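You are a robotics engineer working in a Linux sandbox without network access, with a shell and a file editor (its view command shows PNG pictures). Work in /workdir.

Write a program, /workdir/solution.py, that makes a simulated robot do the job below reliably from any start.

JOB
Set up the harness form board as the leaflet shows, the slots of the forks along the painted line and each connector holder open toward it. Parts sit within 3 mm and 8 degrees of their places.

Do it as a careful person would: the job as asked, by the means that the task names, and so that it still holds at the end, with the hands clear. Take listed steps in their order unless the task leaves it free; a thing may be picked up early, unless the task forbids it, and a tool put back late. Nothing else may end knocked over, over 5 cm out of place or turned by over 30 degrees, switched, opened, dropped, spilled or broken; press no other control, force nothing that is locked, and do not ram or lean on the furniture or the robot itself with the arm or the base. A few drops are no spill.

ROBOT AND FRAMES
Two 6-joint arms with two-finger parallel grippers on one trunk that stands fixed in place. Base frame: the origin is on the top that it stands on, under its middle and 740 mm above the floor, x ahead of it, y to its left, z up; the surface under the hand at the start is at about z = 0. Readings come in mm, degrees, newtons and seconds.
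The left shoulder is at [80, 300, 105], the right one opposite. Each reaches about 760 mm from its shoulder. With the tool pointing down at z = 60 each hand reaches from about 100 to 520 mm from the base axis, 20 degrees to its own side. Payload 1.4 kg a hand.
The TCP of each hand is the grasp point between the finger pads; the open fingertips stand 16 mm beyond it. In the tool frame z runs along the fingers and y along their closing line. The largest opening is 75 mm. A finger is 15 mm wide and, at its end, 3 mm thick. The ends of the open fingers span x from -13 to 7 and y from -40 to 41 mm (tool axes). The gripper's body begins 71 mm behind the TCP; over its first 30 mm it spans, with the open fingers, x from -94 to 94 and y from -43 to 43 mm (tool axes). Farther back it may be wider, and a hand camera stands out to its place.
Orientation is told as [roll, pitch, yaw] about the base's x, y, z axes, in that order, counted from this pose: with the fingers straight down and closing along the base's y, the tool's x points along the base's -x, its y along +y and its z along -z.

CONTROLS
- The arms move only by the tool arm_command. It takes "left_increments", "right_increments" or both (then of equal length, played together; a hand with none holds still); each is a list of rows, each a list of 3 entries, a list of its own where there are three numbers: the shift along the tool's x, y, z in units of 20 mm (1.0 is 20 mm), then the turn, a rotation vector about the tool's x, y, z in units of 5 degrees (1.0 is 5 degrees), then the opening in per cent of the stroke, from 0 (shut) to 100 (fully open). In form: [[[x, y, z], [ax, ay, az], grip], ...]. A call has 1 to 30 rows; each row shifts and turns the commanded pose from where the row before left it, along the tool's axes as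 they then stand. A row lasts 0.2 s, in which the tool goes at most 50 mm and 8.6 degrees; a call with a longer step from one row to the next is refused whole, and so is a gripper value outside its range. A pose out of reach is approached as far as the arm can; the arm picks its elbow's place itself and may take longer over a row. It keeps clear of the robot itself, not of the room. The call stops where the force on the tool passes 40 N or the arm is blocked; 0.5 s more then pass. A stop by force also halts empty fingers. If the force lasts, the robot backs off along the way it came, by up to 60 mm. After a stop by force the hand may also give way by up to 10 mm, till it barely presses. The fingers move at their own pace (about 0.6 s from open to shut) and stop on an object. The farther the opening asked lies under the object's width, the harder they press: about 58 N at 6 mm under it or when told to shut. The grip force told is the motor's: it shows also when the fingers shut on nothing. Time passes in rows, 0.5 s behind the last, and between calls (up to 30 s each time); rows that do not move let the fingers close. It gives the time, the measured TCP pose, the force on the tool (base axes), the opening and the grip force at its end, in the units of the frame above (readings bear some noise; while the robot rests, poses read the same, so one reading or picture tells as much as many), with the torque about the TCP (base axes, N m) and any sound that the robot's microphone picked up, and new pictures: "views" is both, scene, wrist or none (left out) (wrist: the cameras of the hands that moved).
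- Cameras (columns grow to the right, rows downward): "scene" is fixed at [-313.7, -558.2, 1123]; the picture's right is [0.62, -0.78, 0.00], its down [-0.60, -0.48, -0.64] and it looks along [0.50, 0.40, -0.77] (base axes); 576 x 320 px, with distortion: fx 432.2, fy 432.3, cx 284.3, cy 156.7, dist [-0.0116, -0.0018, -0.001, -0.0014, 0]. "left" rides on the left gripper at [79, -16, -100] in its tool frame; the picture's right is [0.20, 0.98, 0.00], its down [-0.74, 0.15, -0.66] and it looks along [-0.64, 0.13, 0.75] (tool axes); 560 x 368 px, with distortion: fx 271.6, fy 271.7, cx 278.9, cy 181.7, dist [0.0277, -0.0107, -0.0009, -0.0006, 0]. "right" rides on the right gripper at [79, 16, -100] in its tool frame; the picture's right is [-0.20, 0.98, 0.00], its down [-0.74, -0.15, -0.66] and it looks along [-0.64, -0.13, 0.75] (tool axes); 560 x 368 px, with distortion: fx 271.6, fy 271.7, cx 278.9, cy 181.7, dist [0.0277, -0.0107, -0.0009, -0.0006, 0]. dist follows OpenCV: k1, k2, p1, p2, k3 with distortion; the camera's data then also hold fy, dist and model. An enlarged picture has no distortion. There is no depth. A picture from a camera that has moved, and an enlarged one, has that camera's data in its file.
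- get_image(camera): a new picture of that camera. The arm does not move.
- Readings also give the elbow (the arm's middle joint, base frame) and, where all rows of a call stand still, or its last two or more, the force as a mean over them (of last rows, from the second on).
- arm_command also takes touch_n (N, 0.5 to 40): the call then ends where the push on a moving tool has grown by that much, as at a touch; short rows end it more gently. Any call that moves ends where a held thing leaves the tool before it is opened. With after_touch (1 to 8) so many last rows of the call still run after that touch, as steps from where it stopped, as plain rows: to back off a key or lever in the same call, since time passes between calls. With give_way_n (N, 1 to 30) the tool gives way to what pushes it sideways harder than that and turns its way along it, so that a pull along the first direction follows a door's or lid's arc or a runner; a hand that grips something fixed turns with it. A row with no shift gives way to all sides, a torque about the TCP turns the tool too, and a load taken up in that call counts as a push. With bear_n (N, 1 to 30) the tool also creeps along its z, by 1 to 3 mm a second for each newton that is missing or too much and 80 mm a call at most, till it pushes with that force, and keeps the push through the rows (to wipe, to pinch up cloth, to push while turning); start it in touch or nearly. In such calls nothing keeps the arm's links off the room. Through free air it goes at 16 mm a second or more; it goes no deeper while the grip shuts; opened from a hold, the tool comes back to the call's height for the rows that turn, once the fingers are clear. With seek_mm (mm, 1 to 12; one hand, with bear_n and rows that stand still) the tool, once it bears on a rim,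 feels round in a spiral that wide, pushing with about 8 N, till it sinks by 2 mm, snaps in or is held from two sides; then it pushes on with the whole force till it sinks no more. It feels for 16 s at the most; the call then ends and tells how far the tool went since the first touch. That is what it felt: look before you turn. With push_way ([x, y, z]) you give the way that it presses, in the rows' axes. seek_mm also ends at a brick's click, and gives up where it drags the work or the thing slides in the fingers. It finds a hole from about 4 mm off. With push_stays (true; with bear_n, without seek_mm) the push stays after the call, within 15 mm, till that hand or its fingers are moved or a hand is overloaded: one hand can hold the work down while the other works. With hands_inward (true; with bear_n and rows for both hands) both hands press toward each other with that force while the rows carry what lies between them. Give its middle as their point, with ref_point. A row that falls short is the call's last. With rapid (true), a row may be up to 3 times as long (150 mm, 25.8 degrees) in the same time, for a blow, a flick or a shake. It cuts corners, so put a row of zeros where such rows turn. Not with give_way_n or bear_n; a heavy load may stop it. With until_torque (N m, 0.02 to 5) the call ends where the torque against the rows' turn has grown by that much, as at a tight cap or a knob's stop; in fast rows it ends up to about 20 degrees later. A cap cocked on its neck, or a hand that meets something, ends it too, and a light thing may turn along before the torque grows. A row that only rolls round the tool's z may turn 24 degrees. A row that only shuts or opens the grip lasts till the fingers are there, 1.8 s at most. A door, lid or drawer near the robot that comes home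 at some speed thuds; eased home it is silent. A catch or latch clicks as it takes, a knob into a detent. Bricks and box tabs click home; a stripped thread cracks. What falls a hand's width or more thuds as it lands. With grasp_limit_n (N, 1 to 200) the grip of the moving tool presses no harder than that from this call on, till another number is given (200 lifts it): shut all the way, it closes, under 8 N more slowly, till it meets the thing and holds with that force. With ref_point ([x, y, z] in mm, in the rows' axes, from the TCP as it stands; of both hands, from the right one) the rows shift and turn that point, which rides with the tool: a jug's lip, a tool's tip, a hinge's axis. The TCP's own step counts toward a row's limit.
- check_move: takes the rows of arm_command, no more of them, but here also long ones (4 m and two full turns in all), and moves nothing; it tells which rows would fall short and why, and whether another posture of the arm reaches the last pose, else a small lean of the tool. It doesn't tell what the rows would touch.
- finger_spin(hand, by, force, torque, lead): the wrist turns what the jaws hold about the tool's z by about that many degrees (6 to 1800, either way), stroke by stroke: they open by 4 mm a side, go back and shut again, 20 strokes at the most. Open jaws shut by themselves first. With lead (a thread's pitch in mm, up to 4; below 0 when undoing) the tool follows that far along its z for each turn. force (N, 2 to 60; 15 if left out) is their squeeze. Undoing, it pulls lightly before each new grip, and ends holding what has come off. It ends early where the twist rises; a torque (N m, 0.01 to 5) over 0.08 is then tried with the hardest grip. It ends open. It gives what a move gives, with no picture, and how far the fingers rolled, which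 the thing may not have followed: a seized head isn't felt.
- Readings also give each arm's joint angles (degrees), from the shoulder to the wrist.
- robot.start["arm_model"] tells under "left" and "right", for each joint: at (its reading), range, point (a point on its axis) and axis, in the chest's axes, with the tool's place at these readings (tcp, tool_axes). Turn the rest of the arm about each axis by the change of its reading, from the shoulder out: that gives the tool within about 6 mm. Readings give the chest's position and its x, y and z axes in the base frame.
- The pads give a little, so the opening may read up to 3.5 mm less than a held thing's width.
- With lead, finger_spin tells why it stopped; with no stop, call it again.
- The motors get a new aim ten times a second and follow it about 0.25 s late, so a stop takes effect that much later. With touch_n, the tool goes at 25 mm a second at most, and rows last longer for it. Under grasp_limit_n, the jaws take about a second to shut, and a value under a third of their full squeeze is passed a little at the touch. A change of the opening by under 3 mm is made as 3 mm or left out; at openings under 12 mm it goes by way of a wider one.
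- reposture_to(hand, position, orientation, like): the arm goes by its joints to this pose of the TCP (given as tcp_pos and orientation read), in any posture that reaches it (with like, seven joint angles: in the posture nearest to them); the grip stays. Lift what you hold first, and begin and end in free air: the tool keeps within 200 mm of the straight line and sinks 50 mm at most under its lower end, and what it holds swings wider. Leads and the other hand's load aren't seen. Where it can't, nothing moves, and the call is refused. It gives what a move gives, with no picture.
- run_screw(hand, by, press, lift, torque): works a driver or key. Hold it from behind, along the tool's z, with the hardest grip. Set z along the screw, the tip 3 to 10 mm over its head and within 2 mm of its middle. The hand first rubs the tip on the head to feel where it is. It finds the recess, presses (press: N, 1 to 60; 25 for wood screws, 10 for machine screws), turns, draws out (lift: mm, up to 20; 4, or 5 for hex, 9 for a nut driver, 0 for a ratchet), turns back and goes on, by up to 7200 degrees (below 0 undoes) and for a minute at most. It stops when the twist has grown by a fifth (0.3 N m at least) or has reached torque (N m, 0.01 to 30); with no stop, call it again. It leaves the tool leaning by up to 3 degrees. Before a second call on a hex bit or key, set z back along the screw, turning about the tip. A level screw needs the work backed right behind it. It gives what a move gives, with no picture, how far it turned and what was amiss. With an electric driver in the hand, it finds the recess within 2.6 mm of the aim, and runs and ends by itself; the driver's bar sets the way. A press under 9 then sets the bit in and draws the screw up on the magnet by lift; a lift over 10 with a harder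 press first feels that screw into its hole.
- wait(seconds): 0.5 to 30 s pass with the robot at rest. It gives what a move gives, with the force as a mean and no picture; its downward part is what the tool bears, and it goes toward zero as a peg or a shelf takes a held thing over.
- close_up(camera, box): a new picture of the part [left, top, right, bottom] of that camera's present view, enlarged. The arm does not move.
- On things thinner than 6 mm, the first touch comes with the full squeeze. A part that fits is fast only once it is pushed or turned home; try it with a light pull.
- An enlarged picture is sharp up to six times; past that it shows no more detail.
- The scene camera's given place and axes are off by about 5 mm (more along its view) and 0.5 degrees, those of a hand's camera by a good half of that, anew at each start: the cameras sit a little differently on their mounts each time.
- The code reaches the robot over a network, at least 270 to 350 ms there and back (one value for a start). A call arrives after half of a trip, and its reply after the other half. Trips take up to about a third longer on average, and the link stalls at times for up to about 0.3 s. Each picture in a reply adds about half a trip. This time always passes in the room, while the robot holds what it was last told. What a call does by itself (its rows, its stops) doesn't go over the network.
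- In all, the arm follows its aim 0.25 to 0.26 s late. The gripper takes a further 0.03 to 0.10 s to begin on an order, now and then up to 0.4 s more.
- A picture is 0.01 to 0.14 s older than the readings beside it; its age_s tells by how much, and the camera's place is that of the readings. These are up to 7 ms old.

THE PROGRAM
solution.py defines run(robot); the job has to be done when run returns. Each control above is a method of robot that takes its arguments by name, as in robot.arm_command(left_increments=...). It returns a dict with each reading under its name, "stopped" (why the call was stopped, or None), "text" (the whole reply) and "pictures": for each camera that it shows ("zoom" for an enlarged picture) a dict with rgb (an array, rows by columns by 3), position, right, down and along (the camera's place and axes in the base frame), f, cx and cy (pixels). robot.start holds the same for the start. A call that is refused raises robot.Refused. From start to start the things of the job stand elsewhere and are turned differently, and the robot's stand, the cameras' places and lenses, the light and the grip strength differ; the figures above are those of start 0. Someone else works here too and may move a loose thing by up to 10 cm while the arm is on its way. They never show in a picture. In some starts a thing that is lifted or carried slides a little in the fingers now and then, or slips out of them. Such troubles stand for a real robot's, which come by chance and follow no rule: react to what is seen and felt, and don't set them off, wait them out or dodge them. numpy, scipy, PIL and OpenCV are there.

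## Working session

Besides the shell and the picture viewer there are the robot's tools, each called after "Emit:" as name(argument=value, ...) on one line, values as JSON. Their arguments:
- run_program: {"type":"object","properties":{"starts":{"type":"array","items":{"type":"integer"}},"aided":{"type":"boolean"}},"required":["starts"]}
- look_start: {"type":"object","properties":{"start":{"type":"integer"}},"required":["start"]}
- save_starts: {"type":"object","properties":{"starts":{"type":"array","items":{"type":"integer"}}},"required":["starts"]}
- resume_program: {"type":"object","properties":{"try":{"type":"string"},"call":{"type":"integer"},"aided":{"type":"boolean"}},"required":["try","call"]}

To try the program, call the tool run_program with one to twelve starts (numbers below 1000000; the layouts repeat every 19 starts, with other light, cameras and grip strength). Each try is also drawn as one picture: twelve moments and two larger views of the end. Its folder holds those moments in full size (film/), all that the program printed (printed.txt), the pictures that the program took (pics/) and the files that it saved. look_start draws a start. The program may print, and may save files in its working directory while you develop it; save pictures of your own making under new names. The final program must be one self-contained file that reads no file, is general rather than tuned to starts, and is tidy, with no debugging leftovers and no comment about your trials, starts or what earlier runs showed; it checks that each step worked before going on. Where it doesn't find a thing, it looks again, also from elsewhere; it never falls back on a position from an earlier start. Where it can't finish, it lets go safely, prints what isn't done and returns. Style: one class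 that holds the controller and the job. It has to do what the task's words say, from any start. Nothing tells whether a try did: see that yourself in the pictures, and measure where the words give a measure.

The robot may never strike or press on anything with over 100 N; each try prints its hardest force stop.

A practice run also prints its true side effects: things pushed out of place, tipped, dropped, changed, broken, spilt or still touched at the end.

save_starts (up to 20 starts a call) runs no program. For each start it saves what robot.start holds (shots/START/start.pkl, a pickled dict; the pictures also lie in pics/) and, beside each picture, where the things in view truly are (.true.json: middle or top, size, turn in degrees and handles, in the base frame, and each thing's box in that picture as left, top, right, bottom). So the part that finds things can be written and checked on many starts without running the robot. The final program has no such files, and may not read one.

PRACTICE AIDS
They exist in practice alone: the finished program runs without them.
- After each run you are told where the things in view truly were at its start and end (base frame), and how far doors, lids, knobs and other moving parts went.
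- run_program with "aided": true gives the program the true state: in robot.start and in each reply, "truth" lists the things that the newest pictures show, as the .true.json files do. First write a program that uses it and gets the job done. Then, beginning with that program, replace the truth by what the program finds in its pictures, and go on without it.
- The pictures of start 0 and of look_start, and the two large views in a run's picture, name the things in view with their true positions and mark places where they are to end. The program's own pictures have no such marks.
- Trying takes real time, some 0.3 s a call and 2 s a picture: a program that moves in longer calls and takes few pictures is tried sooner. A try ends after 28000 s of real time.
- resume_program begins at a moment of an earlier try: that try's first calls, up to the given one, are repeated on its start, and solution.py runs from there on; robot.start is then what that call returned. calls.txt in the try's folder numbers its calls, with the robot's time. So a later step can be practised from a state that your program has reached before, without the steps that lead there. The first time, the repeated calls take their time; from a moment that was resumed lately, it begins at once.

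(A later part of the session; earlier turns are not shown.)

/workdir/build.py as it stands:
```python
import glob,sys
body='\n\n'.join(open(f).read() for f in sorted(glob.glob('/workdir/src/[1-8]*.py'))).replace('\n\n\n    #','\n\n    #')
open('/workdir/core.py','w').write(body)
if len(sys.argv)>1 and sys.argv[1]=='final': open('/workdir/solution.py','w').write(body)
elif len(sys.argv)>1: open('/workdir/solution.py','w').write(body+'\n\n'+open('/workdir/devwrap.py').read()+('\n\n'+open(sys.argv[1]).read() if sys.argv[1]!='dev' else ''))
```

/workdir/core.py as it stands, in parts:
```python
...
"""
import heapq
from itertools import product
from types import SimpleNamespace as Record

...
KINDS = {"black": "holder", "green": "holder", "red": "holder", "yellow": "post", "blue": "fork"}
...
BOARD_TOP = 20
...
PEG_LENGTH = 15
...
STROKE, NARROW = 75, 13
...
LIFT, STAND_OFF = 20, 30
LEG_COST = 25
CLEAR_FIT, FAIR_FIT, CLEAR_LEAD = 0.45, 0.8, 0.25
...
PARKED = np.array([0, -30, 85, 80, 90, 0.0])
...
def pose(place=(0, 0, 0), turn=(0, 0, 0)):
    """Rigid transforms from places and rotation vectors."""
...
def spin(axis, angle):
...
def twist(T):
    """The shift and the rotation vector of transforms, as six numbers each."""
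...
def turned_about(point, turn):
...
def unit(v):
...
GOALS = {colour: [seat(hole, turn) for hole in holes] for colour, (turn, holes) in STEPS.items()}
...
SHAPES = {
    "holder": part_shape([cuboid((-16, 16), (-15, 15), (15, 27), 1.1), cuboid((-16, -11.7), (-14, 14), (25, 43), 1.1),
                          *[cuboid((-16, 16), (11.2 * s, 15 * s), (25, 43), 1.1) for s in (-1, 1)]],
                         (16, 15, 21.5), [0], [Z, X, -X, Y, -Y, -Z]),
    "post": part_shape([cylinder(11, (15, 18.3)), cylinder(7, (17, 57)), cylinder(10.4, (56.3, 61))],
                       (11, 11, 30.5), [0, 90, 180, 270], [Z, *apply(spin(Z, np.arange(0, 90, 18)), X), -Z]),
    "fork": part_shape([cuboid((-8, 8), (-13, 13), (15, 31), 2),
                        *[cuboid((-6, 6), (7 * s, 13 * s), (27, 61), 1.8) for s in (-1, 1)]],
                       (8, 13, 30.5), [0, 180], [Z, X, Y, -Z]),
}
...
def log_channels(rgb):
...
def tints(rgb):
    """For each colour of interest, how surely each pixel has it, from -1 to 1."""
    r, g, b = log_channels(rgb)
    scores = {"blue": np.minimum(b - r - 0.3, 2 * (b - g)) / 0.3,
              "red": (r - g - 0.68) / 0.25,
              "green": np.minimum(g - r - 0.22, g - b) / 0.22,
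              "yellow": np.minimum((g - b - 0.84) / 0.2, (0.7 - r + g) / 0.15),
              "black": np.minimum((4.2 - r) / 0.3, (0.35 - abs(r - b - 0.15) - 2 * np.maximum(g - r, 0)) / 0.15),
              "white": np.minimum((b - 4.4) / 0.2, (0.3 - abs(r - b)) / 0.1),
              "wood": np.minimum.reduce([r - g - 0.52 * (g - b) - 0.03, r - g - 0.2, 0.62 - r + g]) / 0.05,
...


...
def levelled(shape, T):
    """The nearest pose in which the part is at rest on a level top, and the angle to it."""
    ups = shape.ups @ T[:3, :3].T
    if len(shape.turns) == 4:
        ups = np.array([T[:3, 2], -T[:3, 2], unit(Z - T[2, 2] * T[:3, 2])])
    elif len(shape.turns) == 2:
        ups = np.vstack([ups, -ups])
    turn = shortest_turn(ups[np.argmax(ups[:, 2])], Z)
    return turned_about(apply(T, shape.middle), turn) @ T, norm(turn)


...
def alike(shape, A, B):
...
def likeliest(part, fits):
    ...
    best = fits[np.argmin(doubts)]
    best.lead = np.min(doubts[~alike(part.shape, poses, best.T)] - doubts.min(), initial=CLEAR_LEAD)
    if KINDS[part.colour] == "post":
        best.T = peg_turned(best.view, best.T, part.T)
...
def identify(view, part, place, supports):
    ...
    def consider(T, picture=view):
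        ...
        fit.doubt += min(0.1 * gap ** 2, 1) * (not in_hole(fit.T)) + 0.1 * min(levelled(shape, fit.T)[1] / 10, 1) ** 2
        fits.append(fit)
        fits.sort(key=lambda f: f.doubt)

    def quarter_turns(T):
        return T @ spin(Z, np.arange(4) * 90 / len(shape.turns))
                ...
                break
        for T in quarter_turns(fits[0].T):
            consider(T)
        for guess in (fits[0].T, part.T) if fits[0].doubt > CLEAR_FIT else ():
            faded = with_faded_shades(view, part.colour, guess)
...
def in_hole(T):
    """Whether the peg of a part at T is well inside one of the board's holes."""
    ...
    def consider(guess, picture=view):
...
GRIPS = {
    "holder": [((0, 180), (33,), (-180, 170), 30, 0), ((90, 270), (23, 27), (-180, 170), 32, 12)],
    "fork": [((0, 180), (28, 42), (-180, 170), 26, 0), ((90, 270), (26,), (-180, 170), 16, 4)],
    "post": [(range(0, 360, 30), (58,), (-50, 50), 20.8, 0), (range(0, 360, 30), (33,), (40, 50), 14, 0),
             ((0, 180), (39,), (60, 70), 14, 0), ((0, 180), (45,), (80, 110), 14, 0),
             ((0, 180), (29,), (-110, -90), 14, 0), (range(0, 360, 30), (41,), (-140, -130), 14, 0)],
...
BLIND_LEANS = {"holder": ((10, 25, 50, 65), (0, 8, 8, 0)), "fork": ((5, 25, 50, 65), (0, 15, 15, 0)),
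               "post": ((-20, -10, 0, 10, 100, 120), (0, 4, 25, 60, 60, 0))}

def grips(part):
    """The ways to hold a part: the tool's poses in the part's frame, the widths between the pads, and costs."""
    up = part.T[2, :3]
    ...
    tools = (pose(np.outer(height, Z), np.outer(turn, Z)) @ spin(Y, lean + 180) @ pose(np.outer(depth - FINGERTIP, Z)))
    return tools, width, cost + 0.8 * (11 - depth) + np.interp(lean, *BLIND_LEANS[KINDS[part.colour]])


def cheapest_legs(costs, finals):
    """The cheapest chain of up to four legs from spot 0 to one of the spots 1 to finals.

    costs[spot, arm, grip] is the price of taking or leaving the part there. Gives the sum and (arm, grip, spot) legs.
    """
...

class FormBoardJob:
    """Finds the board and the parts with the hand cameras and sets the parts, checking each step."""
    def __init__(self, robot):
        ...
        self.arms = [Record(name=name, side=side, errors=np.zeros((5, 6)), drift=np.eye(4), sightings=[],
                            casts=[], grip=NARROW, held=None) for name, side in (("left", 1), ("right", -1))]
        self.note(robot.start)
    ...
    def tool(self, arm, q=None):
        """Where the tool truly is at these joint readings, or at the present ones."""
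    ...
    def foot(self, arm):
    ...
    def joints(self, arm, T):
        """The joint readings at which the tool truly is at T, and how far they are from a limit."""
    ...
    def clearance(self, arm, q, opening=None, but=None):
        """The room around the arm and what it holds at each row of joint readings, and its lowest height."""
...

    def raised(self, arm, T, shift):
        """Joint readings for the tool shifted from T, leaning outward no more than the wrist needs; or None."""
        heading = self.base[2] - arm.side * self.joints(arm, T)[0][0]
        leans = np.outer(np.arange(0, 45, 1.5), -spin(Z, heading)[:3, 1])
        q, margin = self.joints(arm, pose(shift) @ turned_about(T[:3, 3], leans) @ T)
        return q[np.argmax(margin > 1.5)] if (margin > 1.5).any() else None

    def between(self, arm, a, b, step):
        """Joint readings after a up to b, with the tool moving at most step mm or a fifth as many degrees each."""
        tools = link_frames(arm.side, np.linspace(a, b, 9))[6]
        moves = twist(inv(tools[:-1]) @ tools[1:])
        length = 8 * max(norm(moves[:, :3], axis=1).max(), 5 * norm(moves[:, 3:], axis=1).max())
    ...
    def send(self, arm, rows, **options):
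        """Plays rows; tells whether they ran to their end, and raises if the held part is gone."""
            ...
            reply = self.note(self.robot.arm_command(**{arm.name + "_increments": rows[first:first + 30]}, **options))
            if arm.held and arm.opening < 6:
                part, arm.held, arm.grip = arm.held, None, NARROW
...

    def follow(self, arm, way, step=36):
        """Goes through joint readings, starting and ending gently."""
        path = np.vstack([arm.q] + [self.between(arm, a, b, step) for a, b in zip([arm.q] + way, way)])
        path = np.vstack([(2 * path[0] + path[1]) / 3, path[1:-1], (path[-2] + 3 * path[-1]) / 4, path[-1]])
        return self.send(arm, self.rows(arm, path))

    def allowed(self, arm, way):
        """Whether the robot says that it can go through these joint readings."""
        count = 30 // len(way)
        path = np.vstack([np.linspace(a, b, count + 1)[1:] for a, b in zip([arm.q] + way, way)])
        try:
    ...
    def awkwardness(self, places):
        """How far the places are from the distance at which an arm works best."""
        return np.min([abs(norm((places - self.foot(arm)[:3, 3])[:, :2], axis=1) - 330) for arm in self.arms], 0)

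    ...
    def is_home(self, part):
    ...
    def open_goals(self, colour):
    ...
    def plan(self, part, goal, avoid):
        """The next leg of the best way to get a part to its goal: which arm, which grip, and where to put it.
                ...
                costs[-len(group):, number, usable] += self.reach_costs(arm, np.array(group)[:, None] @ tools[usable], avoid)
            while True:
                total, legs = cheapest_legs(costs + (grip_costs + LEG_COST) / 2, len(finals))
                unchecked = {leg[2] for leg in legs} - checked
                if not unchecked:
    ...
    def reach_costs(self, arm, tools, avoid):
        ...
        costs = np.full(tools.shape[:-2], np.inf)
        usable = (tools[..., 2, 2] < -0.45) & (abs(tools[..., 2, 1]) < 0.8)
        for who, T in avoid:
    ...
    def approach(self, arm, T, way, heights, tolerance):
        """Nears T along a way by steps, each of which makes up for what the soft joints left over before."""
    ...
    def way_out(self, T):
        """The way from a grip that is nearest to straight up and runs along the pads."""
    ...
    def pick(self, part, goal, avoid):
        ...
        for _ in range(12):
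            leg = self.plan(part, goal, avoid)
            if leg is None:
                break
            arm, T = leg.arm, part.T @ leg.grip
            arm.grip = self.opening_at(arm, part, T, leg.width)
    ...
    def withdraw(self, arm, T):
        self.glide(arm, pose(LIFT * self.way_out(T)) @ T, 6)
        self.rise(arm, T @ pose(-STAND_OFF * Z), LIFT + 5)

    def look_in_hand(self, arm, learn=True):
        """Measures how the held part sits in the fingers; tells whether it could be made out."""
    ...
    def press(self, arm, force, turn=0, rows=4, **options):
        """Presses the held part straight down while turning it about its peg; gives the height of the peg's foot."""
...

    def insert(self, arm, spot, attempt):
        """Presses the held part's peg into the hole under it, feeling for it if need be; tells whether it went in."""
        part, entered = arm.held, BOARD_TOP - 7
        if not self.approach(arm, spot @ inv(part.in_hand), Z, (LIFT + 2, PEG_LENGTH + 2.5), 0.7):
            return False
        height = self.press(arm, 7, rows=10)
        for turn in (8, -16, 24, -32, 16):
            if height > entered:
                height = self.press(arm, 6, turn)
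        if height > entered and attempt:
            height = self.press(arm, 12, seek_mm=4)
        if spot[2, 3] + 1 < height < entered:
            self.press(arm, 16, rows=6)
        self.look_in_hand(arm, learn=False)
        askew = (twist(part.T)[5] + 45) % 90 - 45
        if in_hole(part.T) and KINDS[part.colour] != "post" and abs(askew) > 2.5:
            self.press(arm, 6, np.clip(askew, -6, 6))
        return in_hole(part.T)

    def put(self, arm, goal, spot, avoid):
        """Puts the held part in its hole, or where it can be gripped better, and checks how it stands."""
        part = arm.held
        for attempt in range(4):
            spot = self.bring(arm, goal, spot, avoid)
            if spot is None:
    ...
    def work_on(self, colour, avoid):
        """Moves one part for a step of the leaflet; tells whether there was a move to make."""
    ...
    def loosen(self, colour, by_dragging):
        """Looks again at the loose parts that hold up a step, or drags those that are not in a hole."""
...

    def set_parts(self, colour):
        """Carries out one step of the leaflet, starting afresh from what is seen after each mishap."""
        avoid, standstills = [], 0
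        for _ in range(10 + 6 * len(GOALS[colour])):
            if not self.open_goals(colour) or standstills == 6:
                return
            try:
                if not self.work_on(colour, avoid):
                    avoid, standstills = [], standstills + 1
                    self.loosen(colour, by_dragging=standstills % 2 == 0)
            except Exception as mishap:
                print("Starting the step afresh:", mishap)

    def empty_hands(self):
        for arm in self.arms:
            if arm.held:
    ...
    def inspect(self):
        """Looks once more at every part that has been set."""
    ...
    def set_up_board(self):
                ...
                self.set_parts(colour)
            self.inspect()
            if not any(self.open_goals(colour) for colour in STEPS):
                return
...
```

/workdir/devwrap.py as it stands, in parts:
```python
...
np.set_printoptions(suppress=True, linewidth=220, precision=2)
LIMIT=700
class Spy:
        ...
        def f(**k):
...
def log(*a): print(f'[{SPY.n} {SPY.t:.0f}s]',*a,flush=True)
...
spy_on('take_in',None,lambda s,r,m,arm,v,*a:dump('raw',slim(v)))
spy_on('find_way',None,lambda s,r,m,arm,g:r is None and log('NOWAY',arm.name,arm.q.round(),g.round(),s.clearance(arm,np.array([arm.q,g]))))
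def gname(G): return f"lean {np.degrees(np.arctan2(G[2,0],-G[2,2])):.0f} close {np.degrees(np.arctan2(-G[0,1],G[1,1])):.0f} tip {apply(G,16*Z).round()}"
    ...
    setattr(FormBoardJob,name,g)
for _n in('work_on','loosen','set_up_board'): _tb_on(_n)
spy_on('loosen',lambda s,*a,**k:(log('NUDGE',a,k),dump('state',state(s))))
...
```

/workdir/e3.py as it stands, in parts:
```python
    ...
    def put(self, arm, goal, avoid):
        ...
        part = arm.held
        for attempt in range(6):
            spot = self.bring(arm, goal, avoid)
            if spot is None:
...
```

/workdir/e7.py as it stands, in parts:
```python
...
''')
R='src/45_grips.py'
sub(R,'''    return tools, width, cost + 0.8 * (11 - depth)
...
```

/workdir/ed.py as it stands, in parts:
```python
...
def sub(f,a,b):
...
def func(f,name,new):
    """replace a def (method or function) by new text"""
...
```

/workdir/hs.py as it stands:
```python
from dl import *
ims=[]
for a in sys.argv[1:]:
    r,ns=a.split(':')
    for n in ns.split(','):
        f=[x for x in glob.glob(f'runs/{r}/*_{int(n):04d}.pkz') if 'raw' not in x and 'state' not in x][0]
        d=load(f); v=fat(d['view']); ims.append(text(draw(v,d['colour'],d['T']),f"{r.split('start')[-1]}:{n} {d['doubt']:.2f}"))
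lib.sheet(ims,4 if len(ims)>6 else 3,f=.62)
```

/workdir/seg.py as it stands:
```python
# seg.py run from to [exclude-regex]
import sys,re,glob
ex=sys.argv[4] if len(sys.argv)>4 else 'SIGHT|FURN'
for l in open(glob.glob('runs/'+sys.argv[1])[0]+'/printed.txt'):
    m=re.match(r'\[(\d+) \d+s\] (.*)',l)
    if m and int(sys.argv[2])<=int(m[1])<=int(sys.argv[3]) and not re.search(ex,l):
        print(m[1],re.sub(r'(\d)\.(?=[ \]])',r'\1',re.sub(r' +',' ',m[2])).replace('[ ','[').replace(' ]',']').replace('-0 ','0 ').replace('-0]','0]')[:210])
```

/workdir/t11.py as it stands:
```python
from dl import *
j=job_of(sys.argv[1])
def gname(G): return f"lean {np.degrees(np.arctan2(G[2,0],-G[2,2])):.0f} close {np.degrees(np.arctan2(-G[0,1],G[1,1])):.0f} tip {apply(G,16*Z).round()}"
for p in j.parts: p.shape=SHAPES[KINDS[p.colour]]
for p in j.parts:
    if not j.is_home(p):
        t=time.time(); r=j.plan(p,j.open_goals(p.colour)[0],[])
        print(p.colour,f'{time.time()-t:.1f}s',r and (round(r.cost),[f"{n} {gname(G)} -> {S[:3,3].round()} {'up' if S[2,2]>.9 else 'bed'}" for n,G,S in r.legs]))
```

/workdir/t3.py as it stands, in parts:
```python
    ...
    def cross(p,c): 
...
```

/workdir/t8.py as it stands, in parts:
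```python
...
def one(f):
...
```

```bash
cd /workdir && cp -r src src_bak10 && (time python t8.py '01[89]_start[1249]*' id 2>&1 | tail -3) 2>&1 | tail -7 && cat > e10.py <<'E'
from ed import *
R='src/45_grips.py'
# vision
sub(V,'''              "black": np.minimum((4.2 - r) / 0.3, (0.35 - abs(r - b - 0.15) - 2 * np.maximum(g - r, 0)) / 0.15),''',
'''              "black": np.minimum((4.2 - r) / 0.3, (0.35 + 0.6 * np.clip(4 - r, 0, 0.5) - hue) / 0.15),''')
sub(V,'''    r, g, b = log_channels(rgb)
    scores''','''    r, g, b = log_channels(rgb)
    hue = abs(r - b - 0.15) + 2 * np.maximum(g - r, 0)
    scores''')
sub(G,'[0], [Z, X, -X, Y, -Y, -Z]),','[0], [Z, X, -X, Y, -Y]),')
sub(G,'np.arange(0, 90, 18)), X), -Z]),','np.arange(0, 90, 18)), X)]),')
sub(G,'[Z, X, Y, -Z]),','[Z, X, Y]),')
sub(P,'''    ups = shape.ups @ T[:3, :3].T
    if len(shape.turns) == 4:
        ups = np.array([T[:3, 2], -T[:3, 2], unit(Z - T[2, 2] * T[:3, 2])])
    elif len(shape.turns) == 2:
        ups = np.vstack([ups, -ups])
''','''    ups = np.vstack([shape.ups, -shape.ups]) @ T[:3, :3].T
    if shape is SHAPES["post"]:
        ups = np.array([T[:3, 2], -T[:3, 2], unit(Z - T[2, 2] * T[:3, 2])])
''')
sub(P,'''        fits.append(fit)
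        fits.sort(key=lambda f: f.doubt)

    def quarter''','''        fit.doubt += 0.15 * (fit.T[2, 2] < -0.9)
        fits.append(fit)
        fits.sort(key=lambda f: f.doubt)

    def quarter''')
sub(P,'''        for T in quarter_turns(fits[0].T):
            consider(T)
''','''        for T in [*quarter_turns(fits[0].T), *quarter_turns(fits[0].T @ turned_about(shape.middle, 180 * X))]:
            consider(T)
''')
sub(P,'''    best.lead = np.min(doubts[~alike(part.shape, poses, best.T)] - doubts.min(), initial=CLEAR_LEAD)
''','''    rivals = doubts[~alike(part.shape, poses, best.T)]
    best.lead = np.min(rivals - doubts.min(), initial=min(CLEAR_LEAD, FAIR_FIT - best.doubt))
''')
# grips
sub(R,'(58,), (-50, 50), 20.8, 0)','(58,), (-65, 50), 20.8, 0)')
sub(R,'(0, 4, 25, 60, 60, 0))}','(0, 4, 25, 120, 120, 0))}')
sub(R,'''    """The ways to hold a part: the tool's poses in the part's frame, the widths between the pads, and costs."""''',
'''    """The ways to hold a part: the tool's poses in the part's frame, the widths between the pads, and costs."""''')
sub(R,'''    return tools, width, cost + 0.8 * (11 - depth) + np.interp(lean, *BLIND_LEANS[KINDS[part.colour]])
''','''    return tools, width, cost + 0.8 * (11 - depth)


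def blind_costs(part, tools):
    """Costs for aiming the part at a hole when it is held in these ways."""
    return np.interp(np.degrees(np.arctan2(tools[:, 2, 0], -tools[:, 2, 2])), *BLIND_LEANS[KINDS[part.colour]])
''')
sub(K,'''                total, legs = cheapest_legs(costs + (grip_costs + LEG_COST) / 2, len(finals))
''','''                total, legs = cheapest_legs(costs + aiming + (grip_costs + LEG_COST) / 2, len(finals))
''')
sub(K,'''            while True:
                total''','''            aiming = np.multiply.outer([[False]] + [[in_hole(spot)] for spot in spots[1:]], blind_costs(part, tools))
            while True:
                total''')
sub(K,'(tools[..., 2, 2] < -0.45)','(tools[..., 2, 2] < -0.34)')
E
python e10.py && python build.py && python - <<'E'
import sys; sys.path.insert(0,'/workdir')
from core import *
p=Record(colour='yellow',T=np.eye(4))
t,w,c=grips(p)
# check lean recovered from tool == lean used
leans=[lean for turns, heights, leans, width, cost in GRIPS['post'] for turn,height,lean,depth in product(turns,heights,range(leans[0],leans[1]+1,5),(1,2,3))]
print(np.abs((np.degrees(np.arctan2(t[:,2,0],-t[:,2,2]))-leans+180)%360-180).max())
E
(time python t8.py '01[89]_start[1249]*' id 2>&1 | tail -3) 2>&1 | tail -7
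```

```text
    n = write(self._handle, buf)
BrokenPipeError: [Errno 32] Broken pipe

real	1m29.144s
user	0m1.834s
sys	0m2.027s
2.842170943040401e-14
    n = write(self._handle, buf)
BrokenPipeError: [Errno 32] Broken pipe

real	4m1.171s
user	0m2.828s
sys	0m1.716s
```

```bash
cd /workdir && free -m | head -2; sed -i 's/    return f,d\[.colour.\],d\[.doubt.\]/    r.view=None\n&/' t8.py && (time python t8.py '019_start96' id 2>&1 | head -30) 2>&1 | cut -c1-200
```

```text
               total        used        free      shared  buff/cache   available
Mem:            3984         440        3597          13         142        3544
tart96/id_0039 blue 0.47->0.45 lead 0.25 [0.01 0.91 0.52] [-1.2  7.7 -3.   3.5 -0. ]
tart96/id_0103 green 0.21->0.21 lead 0.25 [0.   0.97 0.4 ] [-0.4 -0.   0.6  4.5  0.6]
44 fail 0 unclear 4 p50/p90 [0.59 0.49 0.64 0.97 0.26] [2.3  1.71 2.17 2.66 1.27]
44 fail 0 unclear 2 p50/p90 [0.61 0.52 0.63 0.93 0.42] [2.28 1.69 2.15 2.28 1.45]
time 0.41465468298305164

real	0m10.209s
user	0m19.259s
sys	0m0.350s
```

```bash
cd /workdir && (python t8.py '01[89]_start[124]*' id > tmp/t8a.txt 2>&1; tail -3 tmp/t8a.txt; awk '{split($3,a,"->"); if (a[2]>0.65 || a[1]>0.65) print}' tmp/t8a.txt | head -40)
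```

```text
331 fail 2 unclear 13 p50/p90 [0.58 0.53 0.54 0.69 0.22] [1.99 1.65 1.74 2.3  1.41]
331 fail 2 unclear 13 p50/p90 [0.58 0.54 0.54 0.72 0.26] [1.93 1.74 1.77 2.36 1.54]
time 0.39436222707396906
tart2/id_0025 green 1.12->1.13 lead -0.33 [0.08 0.52 0.6 ] [-20.9  48.2  10.9 -88.7  -0. ]
tart101/id_0041 black 0.68->0.67 lead 0.11 [0.05 0.79 0.38] [-1.2  0.6  0.3  0.2  0. ]
tart101/id_0132 red 0.62->0.76 lead 0.04 [0.03 0.61 0.44] [44.6  7.6 -6.  94.8  1.8]
tart102/id_0067 yellow 0.68->0.68 lead 0.06 [0.1  0.85 0.31] [-3.8  1.5  3.1  1.8 -0. ]
tart102/id_0232 green 2.29->1.77 lead -0.97 [0.22 0.5  0.9 ] [-472.7  128.2  -12.2   91.9 -179.1]
331 fail 2 unclear 13 p50/p90 [0.58 0.53 0.54 0.69 0.22] [1.99 1.65 1.74 2.3  1.41]
331 fail 2 unclear 13 p50/p90 [0.58 0.54 0.54 0.72 0.26] [1.93 1.74 1.77 2.36 1.54]
```

```bash
cd /workdir && python seg.py 019_start101 124 140 && python - <<'E'
import sys; sys.argv=['','','id']
from t8 import *
for n in (55,109,61):
    r=one(f'runs/019_start98/id_{n:04d}.pkz'); print(n,r[2],r[3],'->',r[4].doubt,r[4].lead,r[5])
E
python hs.py 019_start101:132,136,141 019_start102:232 018_start2:25 2>&1 | tail -1
```

```text
124 RELEASE None []
126 ID green at [70.3 -156.3 26.6] tilt 1.5 yaw 90.2 | err [-0.7 -0.3 -0.4] dtilt 1.5 dyaw 0.2 doubt 0.09 lead 0.25 [0 0.97 0.15] dist 186 0.3s
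126 NEXT red 0.1s ('red at [-114.1 418.6 21.3] tilt 0.0 yaw -135.9 | err [-0.1 -0.4 -0.7] dtilt 0.0 dyaw 0.1', array([0., 156]))
126 PLAN red 0.1s 37 ['left lean 0 close 180 tip [0 0 22] -> [0 156 5] up']
131 BLOB left red [-65 439 22] False
132 ID red at [-69.5 426.8 15.3] tilt 90.5 yaw -151.6 up [-1 0 -0.01] | err [-12.5 -9.2 -0.7] dtilt 0.5 doubt 0.62 lead 0.25 [0.03 0.67 0.37] dist 189 2.0s
132 PLAN red 0.0s None None
132 NEXT red 0.1s None
132 NUDGE ('red',) {'by_dragging': False}
132 INSPECT [-70 427 16] 0
136 ID red at [-57.1 436.1 15.4] tilt 90.8 yaw 21.9 up [-1 0 -0.01] | err [-0.1 0.1 -0.6] dtilt 0.8 doubt 0.26 lead 0.25 [0.02 0.89 0.14] dist 214 0.3s
136 NEXT red 0.1s ('red at [-57.3 435.8 15.8] tilt 90.0 yaw 111.8 up [-1 0 0] | err [-0.3 -0.2 -0.2] dtilt 0.0', array([0., 156]))
136 PLAN red 0.1s 69 ['left lean 40 close 180 tip [1 0 32] -> [0 156 5] up']
140 ID red at [-58.8 435.6 14.5] tilt 89.7 yaw -129.1 up [-1 0 0.01] | err [-1.8 -0.4 -1.5] dtilt -0.3 doubt 0.12 lead 0.25 [0 0.96 0.12] dist 182 0.3s
140 PLAN red 0.1s 67 ['left lean 40 close 180 tip [1 0 32] -> [0 156 5] up']
55 0.7487424012837414 [  6.84  -4.45   6.26 169.77  87.67] -> 0.30705031373313774 0.1728225647503348 [ 3.53 -0.7  -0.79  2.48  1.24]
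109 1.0142150209642171 [  5.21  -5.2    6.95 172.88 177.75] -> 0.11889058744207193 0.25 [2.84 0.06 0.54 0.09 0.39]
61 0.8103420724243102 [ 1.38  0.33 -0.28  2.    7.72] -> 0.7494415297504584 0.05055847024954163 [ 9.99  6.28 -3.72 15.53 -1.55]
IndexError: list index out of range
```

View /workdir/tmp/m.png

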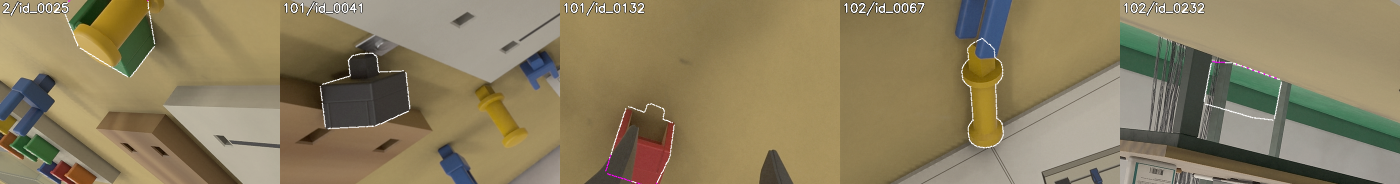

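```bash
cd /workdir && cat > e11.py <<'E'
from ed import *
sub(J,'casts=[], grip=NARROW, held=None) for name, side in (("left", 1), ("right", -1))]',
 '''casts=[], grip=NARROW, ordered=100, held=None)
                     for name, side in (("left", 1), ("right", -1))]''')
func(J,'raised','''
    def raised(self, arm, T, shift):
        """Joint readings for the tool shifted from T, turned no more than the joints need, best outward; or None."""
        outward = -spin(Z, self.base[2] - arm.side * self.joints(arm, T)[0][0])[:3, 1]
        ways = unit(np.array(list(product((-1, 0, 1), repeat=3)))) @ [outward, np.cross(Z, outward), T[:3, 2]]
        for turns in (np.outer(np.arange(0, 45, 1.5), outward), np.vstack([n * ways for n in range(3, 25, 3)])):
            q, margin = self.joints(arm, pose(shift) @ turned_about(T[:3, 3], turns) @ T)
            if (margin > 1.5).any():
                return q[np.argmax(margin > 1.5)]
        return None
''')
func(J,'find_way','''
    def find_way(self, arm, goal, detours=0):
        """Joint readings to pass on a clear way to the goal, high above loose things where it can; or None."""
        nodes = [arm.q, goal]
        for q in (arm.q, goal):
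            T = self.tool(arm, q)
            up = max(125 - T[2, 3], 25) * Z
            inward = -spin(Z, self.base[2] - arm.side * q[0])[:3, 0]
            nodes += [self.raised(arm, T, up + more) for more in (0, 40 * Z, 80 * inward, -60 * inward)]
            nodes += [np.r_[q[0], -15, 100, 80, 90, q[5]], np.r_[q[0], PARKED[1:]], np.r_[PARKED[:5], q[5]]]
            if detours:
                near = q + self.random.normal(size=(400, 6)) * (12, 12, 12, 12, 12, 30)
                room, height = self.clearance(arm, near)
                nodes += list(near[(room > 15) & (height > 40) & (self.margin(near, near) > 3)][:detours])
        nodes = [q for q in nodes if q is not None]
        ends = self.clearance(arm, np.array(nodes[:2]))[0]
        queue, done = [(0.0, True, [0])], set()
        while queue:
            cost, checked, way = heapq.heappop(queue)
            if way[-1] in done:
                continue
            if not checked:
                room, height = self.clearance(arm, self.between(arm, nodes[way[-2]], nodes[way[-1]], 15))
                if room.min() > min([10] + [ends[i] - 1.5 for i in way[-2:] if i < 2]):
                    risk = 2 * np.maximum(25 - room, 0).sum() + 1.5 * np.maximum(80 - height, 0).sum()
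                    heapq.heappush(queue, (cost + risk, True, way))
            elif way[-1] == 1:
                return [nodes[i] for i in way[1:]]
            else:
                done.add(way[-1])
                for i in set(range(len(nodes))) - done:
                    length = norm((nodes[i] - nodes[way[-1]]) * (6, 6, 5, 4, 4, 2))
                    heapq.heappush(queue, (cost + length + 20, False, way + [i]))
        return None if detours else self.find_way(arm, goal, 10)
''')
sub(J,'''            if arm.held and arm.opening < 6:''','''            arm.ordered = rows[first:first + 30][-1][2]
            if arm.held and arm.opening < 6:''')
func(J,'follow','''
    def follow(self, arm, way, step=36):
        """Goes through joint readings, starting and ending gently; the fingers keep still for half the way."""
        path = np.vstack([arm.q] + [self.between(arm, a, b, step) for a, b in zip([arm.q] + way, way)])
        path = np.vstack([(2 * path[0] + path[1]) / 3, path[1:-1], (path[-2] + 3 * path[-1]) / 4, path[-1]])
        rows = self.rows(arm, path)
        for row in rows[:len(rows) // 2]:
            row[2] = arm.ordered
        return self.send(arm, rows)
''')
func(K,'rise','''
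    def rise(self, arm, T, height, back=0):
        """Moves the tool from near T to a height above it and back along the fingers, as far as the joints allow."""
        for shift in (height * self.way_out(T) - back * T[:3, 2], (height + back) * Z, (height + back / 2) * Z):
            above = self.raised(arm, arm.drift @ T, shift)
            if above is not None:
                self.follow(arm, [above], 15)
                return
''')
sub(K,'self.rise(arm, T @ pose(-STAND_OFF * Z), LIFT + 5)','self.rise(arm, T, LIFT + 5, STAND_OFF)')
func(K,'insert','''
    def insert(self, arm, spot, attempt):
        """Presses the held part's peg into the hole under it, feeling for it if need be; tells whether it went in.

        Under the push a leaning wrist yields and drives the peg the way that the fingers point, so the aim is short.
        """
        part, entered = arm.held, BOARD_TOP - 7
        T, wiggle = spot @ inv(part.in_hand), 10 if KINDS[part.colour] == "post" else 6
        aside = -(2 if attempt else 1.3) * T[:3, 2] * (1, 1, 0) + 1.6 * (attempt > 1) * spin(Z, 90 * attempt)[:3, 0]
        if not self.approach(arm, pose(aside) @ T, Z, (LIFT + 2, PEG_LENGTH + 2.5), 0.7):
            return False
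        height = self.press(arm, 7, rows=10)
        for turn in (wiggle, -2 * wiggle, wiggle):
            if height > entered:
                height = self.press(arm, 6, turn)
        if spot[2, 3] + 1 < height < entered:
            self.press(arm, max(20 * T[2, 2] ** 2, 10), rows=6)
        self.look_in_hand(arm, learn=False)
        askew = (twist(part.T)[5] + 45) % 90 - 45
        if in_hole(part.T) and KINDS[part.colour] != "post" and abs(askew) > 2.5:
            self.press(arm, 6, np.clip(askew, -6, 6))
        return in_hole(part.T)
''')
sub(K,'''        for attempt in range(4):
            spot = self.bring''','''        for attempt in range(6):
            spot = self.bring''')
sub(K,'''            leg = self.plan(part, goal, avoid)
            if leg is None:
                break
            arm, T''','''            leg = None if self.is_home(part) else self.plan(part, goal, avoid)
            if leg is None:
                break
            arm, T''')
sub(K,'''        """How far the places are from the distance at which an arm works best."""
        return np.min([abs(norm((places - self.foot(arm)[:3, 3])[:, :2], axis=1) - 330) for arm in self.arms], 0)''',
'''        """How far the places are from the distance at which an arm works best, and how much too near the mast."""
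        reach = np.min([abs(norm((places - self.foot(arm)[:3, 3])[:, :2], axis=1) - 330) for arm in self.arms], 0)
        return reach + np.maximum(250 - norm(places[:, :2] - self.base[:2], axis=1), 0)''')
func(K,'set_parts','''
    def set_parts(self, colour):
        """Carries out one step of the leaflet, starting afresh from what is seen after each mishap."""
        avoid, standstills = [], 0
        for _ in range(10 + 6 * len(GOALS[colour])):
            if not self.open_goals(colour) or standstills == 6:
                return
            with reported("Starting the step afresh"):
                if not self.work_on(colour, avoid):
                    avoid, standstills = [], standstills + 1
                    self.loosen(colour, by_dragging=standstills % 2 == 0)
''')
sub(K,'''            self.inspect()
            if not any''','''            with reported("The inspection was cut short"):
                self.inspect()
            if not any''')
sub(K,'''            try:
                stage()
            except Exception as mishap:
                print("Stopped:", mishap)
''','''            with reported("Stopped"):
                stage()
''')
sub(J,'''class FormBoardJob:''','''@contextmanager
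def reported(consequence):
    """Prints a mishap or a refusal by the robot and lets the work go on."""
    try:
        yield
    except Exception as mishap:
        print(f"{consequence}: {mishap}")


class FormBoardJob:''')
sub(H,'import heapq\n','import heapq\nfrom contextlib import contextmanager\n')
sub('devwrap.py',"lambda s,r,m,arm,g:r is None and log('NOWAY'","lambda s,r,m,arm,g,*a:a and log('NOWAY' if r is None else 'DETOUR'")
sub('devwrap.py',"for _n in('work_on','loosen','set_up_board')","for _n in('work_on','loosen','set_up_board','inspect')")
sub('devwrap.py',"LIMIT=700","LIMIT=900")
E
python e11.py && python build.py dev && python t11.py runs/019_start98/state_0273.pkz
```

```text
blue 0.2s (34, ['left lean -5 close 180 tip [-1.  0. 31.] -> [ 0. 78.  5.] up'])
blue 0.1s (36, ['left lean -15 close 180 tip [-3.  0. 31.] -> [ 0. 78.  5.] up'])
yellow 0.2s (58, ['left lean -55 close 150 tip [-8.  5. 52.] -> [-70.  78.   5.] up'])
blue 0.1s (34, ['left lean -5 close 180 tip [-1.  0. 31.] -> [ 0. 78.  5.] up'])
blue 0.4s (139, ['left lean -110 close 180 tip [-1.  0. 29.] -> [25. 23. 28.] bed', 'left lean 40 close -0 tip [-1.  0. 41.] -> [ 0. 78.  5.] up'])
```

Emit:
run_program(starts=[122,123,124,125,126,127,129,130,132,117], aided=true)

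```text
start 122: the program ran to its end; ended at 734 s after 459 calls; force stops 0; side effects: none; picture: runs/021_start122/film.png
truly, at the start (base frame, mm): routing fork middle [346.0, 185.0, 31.0], turned 96.0 degrees; routing fork middle [475.0, 135.0, 31.0], turned 38.0 degrees; routing fork middle [85.0, 16.0, 8.0], turned 43.0 degrees; routing fork middle [453.0, -252.0, 31.0], turned -69.0 degrees; corner post middle [106.0, 137.0, 31.0], turned -139.0 degrees; corner post middle [488.0, 307.0, 31.0], turned -4.0 degrees; corner post middle [229.0, -253.0, 31.0], turned -107.0 degrees; red connector holder middle [172.0, 40.0, 15.0], turned -73.0 degrees; green connector holder middle [143.0, -163.0, 22.0], turned 118.0 degrees; black connector holder middle [443.0, -91.0, 22.0], turned 125.0 degrees; peg block middle [350.0, 272.0, 11.0], turned -93.0 degrees; peg block middle [321.0, -317.0, 11.0], turned -93.0 degrees; form board leaflet middle [621.0, 37.0, 133.0], turned -89.0 degrees; fuse block middle [247.0, -584.0, 10.0], turned -93.0 degrees
truly, at the end (base frame, mm): routing fork middle [246.0, -18.0, 36.0], turned 87.0 degrees; routing fork middle [316.0, -21.0, 36.0], turned -94.0 degrees; routing fork middle [319.0, 57.0, 36.0], turned -93.0 degrees; routing fork middle [241.0, -96.0, 36.0], turned 87.0 degrees; corner post middle [312.0, -99.0, 36.0], turned 177.0 degrees; corner post middle [249.0, 60.0, 36.0], turned -3.0 degrees; corner post middle [381.0, -102.0, 36.0], turned -93.0 degrees; red connector holder middle [323.0, 135.0, 27.0], turned -93.0 degrees; green connector holder middle [378.0, -181.0, 27.0], turned 87.0 degrees; black connector holder middle [238.0, -174.0, 27.0], turned 87.0 degrees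; peg block middle [321.0, -317.0, 11.0], turned -93.0 degrees; peg block middle [350.0, 272.0, 11.0], turned -93.0 degrees; green fuse middle [249.0, -544.0, 25.0], turned -93.0 degrees; yellow fuse middle [199.0, -541.0, 25.0], turned -93.0 degrees; orange fuse middle [299.0, -546.0, 25.0], turned -93.0 degrees; green fuse middle [247.0, -584.0, 25.0], turned -93.0 degrees






































































































































































































































































































































































































































































































































































































































































































































































































































































































































































































































































































































































































































































































































































































































































































































































































































































































































































































































































































































































































































































































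










































































































































































































































































































































































































































calls 459 pics 153 sim 734s real 805s (robot 652s)

start 123: the program ran to its end; ended at 1184 s after 745 calls; force stops 0; side effects: none; picture: runs/021_start123/film.png
truly, at the start (base frame, mm): routing fork middle [476.0, 218.0, 31.0], turned 60.0 degrees; routing fork middle [546.0, 255.0, 31.0], turned -158.0 degrees; routing fork middle [491.0, -256.0, 31.0], turned 148.0 degrees; routing fork middle [479.0, -179.0, 8.0], turned -1.0 degrees; corner post middle [122.0, 144.0, 31.0], turned 103.0 degrees; corner post middle [478.0, 347.0, 31.0], turned -43.0 degrees; corner post middle [445.0, -9.0, 31.0], turned 115.0 degrees; red connector holder middle [206.0, 300.0, 22.0], turned 12.0 degrees; black connector holder middle [457.0, -309.0, 22.0], turned 118.0 degrees; peg block middle [369.0, 260.0, 11.0], turned -95.0 degrees; peg block middle [313.0, -327.0, 11.0], turned -95.0 degrees; orange fuse middle [281.0, -555.0, 25.0], turned -95.0 degrees; green fuse middle [231.0, -550.0, 25.0], turned -95.0 degrees; red fuse middle [277.0, -595.0, 25.0], turned -95.0 degrees; yellow fuse middle [181.0, -546.0, 25.0], turned -95.0 degrees; green fuse middle [227.0, -590.0, 25.0], turned -95.0 degrees
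truly, at the end (base frame, mm): routing fork middle [329.0, 46.0, 36.0], turned 85.0 degrees; routing fork middle [321.0, -32.0, 36.0], turned 84.0 degrees; routing fork middle [244.0, -103.0, 36.0], turned -95.0 degrees; routing fork middle [252.0, -25.0, 36.0], turned 84.0 degrees; corner post middle [313.0, -109.0, 36.0], turned 84.0 degrees; corner post middle [259.0, 52.0, 36.0], turned -95.0 degrees; corner post middle [383.0, -116.0, 36.0], turned 83.0 degrees; red connector holder middle [336.0, 124.0, 27.0], turned -96.0 degrees; green connector holder middle [376.0, -194.0, 27.0], turned 84.0 degrees; black connector holder middle [236.0, -180.0, 27.0], turned 84.0 degrees; peg block middle [369.0, 260.0, 11.0], turned -96.0 degrees; peg block middle [313.0, -327.0, 11.0], turned -95.0 degrees; green fuse middle [231.0, -550.0, 25.0], turned -95.0 degrees; yellow fuse middle [181.0, -546.0, 25.0], turned -95.0 degrees; orange fuse middle [281.0, -555.0, 25.0], turned -95.0 degrees; green fuse middle [227.0, -590.0, 25.0], turned -95.0 degrees















































































































































































































































































































































































































































































































































































































































































































































































































































































































































































































































































































































































































































































































































































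































































































































































































































































































































































































































































































































































































































































































































































































































































































































































































































































































































































calls 745 pics 234 sim 1184s real 1167s (robot 939s)

start 124: the program ran to its end; ended at 798 s after 530 calls; force stops 0; side effects: none; picture: runs/021_start124/film.png
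truly, at the start (base frame, mm): routing fork middle [242.0, 786.0, 31.0], turned -88.0 degrees; routing fork middle [237.0, 731.0, 31.0], turned 124.0 degrees; routing fork middle [316.0, -16.0, 8.0], turned 92.0 degrees; routing fork middle [179.0, 11.0, 31.0], turned -175.0 degrees; corner post middle [88.0, 646.0, 31.0], turned 34.0 degrees; corner post middle [318.0, 785.0, 31.0], turned -133.0 degrees; corner post middle [419.0, 353.0, 31.0], turned -56.0 degrees; red connector holder middle [120.0, 425.0, 22.0], turned 177.0 degrees; green connector holder middle [453.0, -18.0, 22.0], turned -169.0 degrees; black connector holder middle [60.0, 118.0, 22.0], turned 177.0 degrees; blue fuse middle [333.0, -258.0, 25.0], turned -86.0 degrees; red fuse middle [330.0, -218.0, 25.0], turned -86.0 degrees; fuse box cover middle [404.0, -418.0, 31.0], turned -86.0 degrees; orange fuse middle [283.0, -261.0, 25.0], turned -86.0 degrees; orange fuse middle [328.0, -178.0, 25.0], turned -86.0 degrees; green fuse middle [280.0, -221.0, 25.0], turned -86.0 degrees
truly, at the end (base frame, mm): routing fork middle [278.0, 424.0, 36.0], turned -86.0 degrees; routing fork middle [213.0, 341.0, 36.0], turned 93.0 degrees; routing fork middle [218.0, 263.0, 36.0], turned 94.0 degrees; routing fork middle [283.0, 346.0, 36.0], turned -86.0 degrees; corner post middle [288.0, 267.0, 36.0], turned -88.0 degrees; corner post middle [358.0, 273.0, 36.0], turned -175.0 degrees; corner post middle [208.0, 419.0, 36.0], turned 6.0 degrees; red connector holder middle [272.0, 502.0, 27.0], turned -86.0 degrees; green connector holder middle [363.0, 195.0, 27.0], turned 94.0 degrees; black connector holder middle [223.0, 185.0, 27.0], turned 93.0 degrees; yellow fuse middle [233.0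, -264.0, 25.0], turned -86.0 degrees; orange fuse middle [283.0, -261.0, 25.0], turned -86.0 degrees; yellow fuse middle [231.0, -224.0, 25.0], turned -86.0 degrees; green fuse middle [280.0, -221.0, 25.0], turned -86.0 degrees; blue fuse middle [333.0, -258.0, 25.0], turned -86.0 degrees; red fuse middle [330.0, -218.0, 25.0], turned -86.0 degrees
































































































































































































































































































































































































































































































































































































































































































































































































































































































































































































































































































































































































































































































































































































































































































































































































































































































































































































































































































































































































































































































































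
















































































































































































































































































































































































































calls 530 pics 169 sim 798s real 880s (robot 744s)

start 125: the program ran to its end; ended at 532 s after 362 calls; force stops 0; side effects: none; picture: runs/021_start125/film.png
truly, at the start (base frame, mm): routing fork middle [492.0, 338.0, 31.0], turned 140.0 degrees; routing fork middle [147.0, 566.0, 31.0], turned 106.0 degrees; routing fork middle [494.0, 126.0, 31.0], turned -30.0 degrees; routing fork middle [491.0, 23.0, 31.0], turned 168.0 degrees; corner post middle [128.0, 475.0, 31.0], turned 2.0 degrees; corner post middle [515.0, 439.0, 31.0], turned 38.0 degrees; corner post middle [541.0, -17.0, 31.0], turned -90.0 degrees; red connector holder middle [313.0, 648.0, 22.0], turned -8.0 degrees; green connector holder middle [218.0, -102.0, 22.0], turned -128.0 degrees; black connector holder middle [226.0, 265.0, 22.0], turned -70.0 degrees; red fuse middle [338.0, -297.0, 25.0], turned -92.0 degrees; orange fuse middle [340.0, -257.0, 25.0], turned -92.0 degrees; blue fuse middle [336.0, -337.0, 25.0], turned -92.0 degrees; green fuse middle [288.0, -295.0, 25.0], turned -92.0 degrees; green fuse middle [290.0, -255.0, 25.0], turned -92.0 degrees; orange fuse middle [286.0, -335.0, 25.0], turned -92.0 degrees
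truly, at the end (base frame, mm): routing fork middle [283.0, 271.0, 36.0], turned -93.0 degrees; routing fork middle [353.0, 267.0, 36.0], turned -93.0 degrees; routing fork middle [279.0, 193.0, 36.0], turned 88.0 degrees; corner post middle [419.0, 187.0, 36.0], turned -2.0 degrees; corner post middle [349.0, 190.0, 36.0], turned -94.0 degrees; red connector holder middle [359.0, 424.0, 27.0], turned -93.0 degrees; green connector holder middle [416.0, 109.0, 27.0], turned 88.0 degrees; black connector holder middle [276.0, 115.0, 27.0], turned 87.0 degrees; yellow fuse middle [238.0, -293.0, 25.0], turned -92.0 degrees; yellow fuse middle [236.0, -333.0, 25.0], turned -92.0 degrees; green fuse middle [288.0, -295.0, 25.0], turned -92.0 degrees; orange fuse middle [286.0, -335.0, 25.0], turned -92.0 degrees; yellow fuse middle [240.0, -253.0, 25.0], turned -92.0 degrees; green fuse middle [290.0, -255.0, 25.0], turned -92.0 degrees; red fuse middle [338.0, -297.0, 25.0], turned -92.0 degrees; blue fuse middle [336.0, -337.0, 25.0], turned -92.0 degrees














































































































































































































































































































































































































































































































































































































































































































































































































































































































































































































































































































































































































































































































































































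


































































































































































































































































































































































































































































































































































































































































































































































































































































































































































































































































































































































calls 362 pics 124 sim 532s real 577s (robot 466s)

start 126: the program ran to its end; ended at 834 s after 511 calls; force stops 0; side effects: none; picture: runs/021_start126/film.png
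truly, at the start (base frame, mm): routing fork middle [166.0, 191.0, 31.0], turned -127.0 degrees; routing fork middle [156.0, -72.0, 31.0], turned 39.0 degrees; routing fork middle [461.0, -268.0, 13.0], turned -41.0 degrees; routing fork middle [379.0, -488.0, 31.0], turned -100.0 degrees; corner post middle [437.0, 282.0, 31.0], turned -169.0 degrees; corner post middle [485.0, 253.0, 31.0], turned -26.0 degrees; corner post middle [320.0, -301.0, 31.0], turned -176.0 degrees; red connector holder middle [195.0, 103.0, 22.0], turned 87.0 degrees; green connector holder middle [476.0, -211.0, 16.0], turned 119.0 degrees; black connector holder middle [206.0, -425.0, 22.0], turned -141.0 degrees; peg block middle [417.0, -386.0, 11.0], turned -81.0 degrees; peg block middle [331.0, 200.0, 11.0], turned -87.0 degrees; orange fuse middle [368.0, -620.0, 25.0], turned -87.0 degrees; form board leaflet middle [623.0, -12.0, 133.0], turned -89.0 degrees; fuse block middle [320.0, -662.0, 10.0], turned -87.0 degrees
truly, at the end (base frame, mm): routing fork middle [258.0, -100.0, 36.0], turned 92.0 degrees; routing fork middle [323.0, -18.0, 36.0], turned 93.0 degrees; routing fork middle [327.0, -96.0, 36.0], turned -86.0 degrees; routing fork middle [262.0, -178.0, 36.0], turned 93.0 degrees; corner post middle [253.0, -22.0, 36.0], turned -176.0 degrees; corner post middle [332.0, -174.0, 36.0], turned -87.0 degrees; corner post middle [402.0, -170.0, 36.0], turned -177.0 degrees; red connector holder middle [319.0, 59.0, 27.0], turned -86.0 degrees; green connector holder middle [406.0, -248.0, 27.0], turned 93.0 degrees; black connector holder middle [266.0, -256.0, 27.0], turned 94.0 degrees; peg block middle [331.0, 200.0, 11.0], turned -87.0 degrees; peg block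 middle [417.0, -386.0, 11.0], turned -81.0 degrees












































































































































































































































































































































































































































































































































































































































































































































































































































































































































































































































































































































































































































































































































































































































































































































































































































































































































































































































































































































































































































































































































































































































































































































































































































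




































































































calls 511 pics 166 sim 834s real 872s (robot 711s)

start 127: the program ran to its end; ended at 696 s after 440 calls; force stops 0; side effects: none; picture: runs/021_start127/film.png
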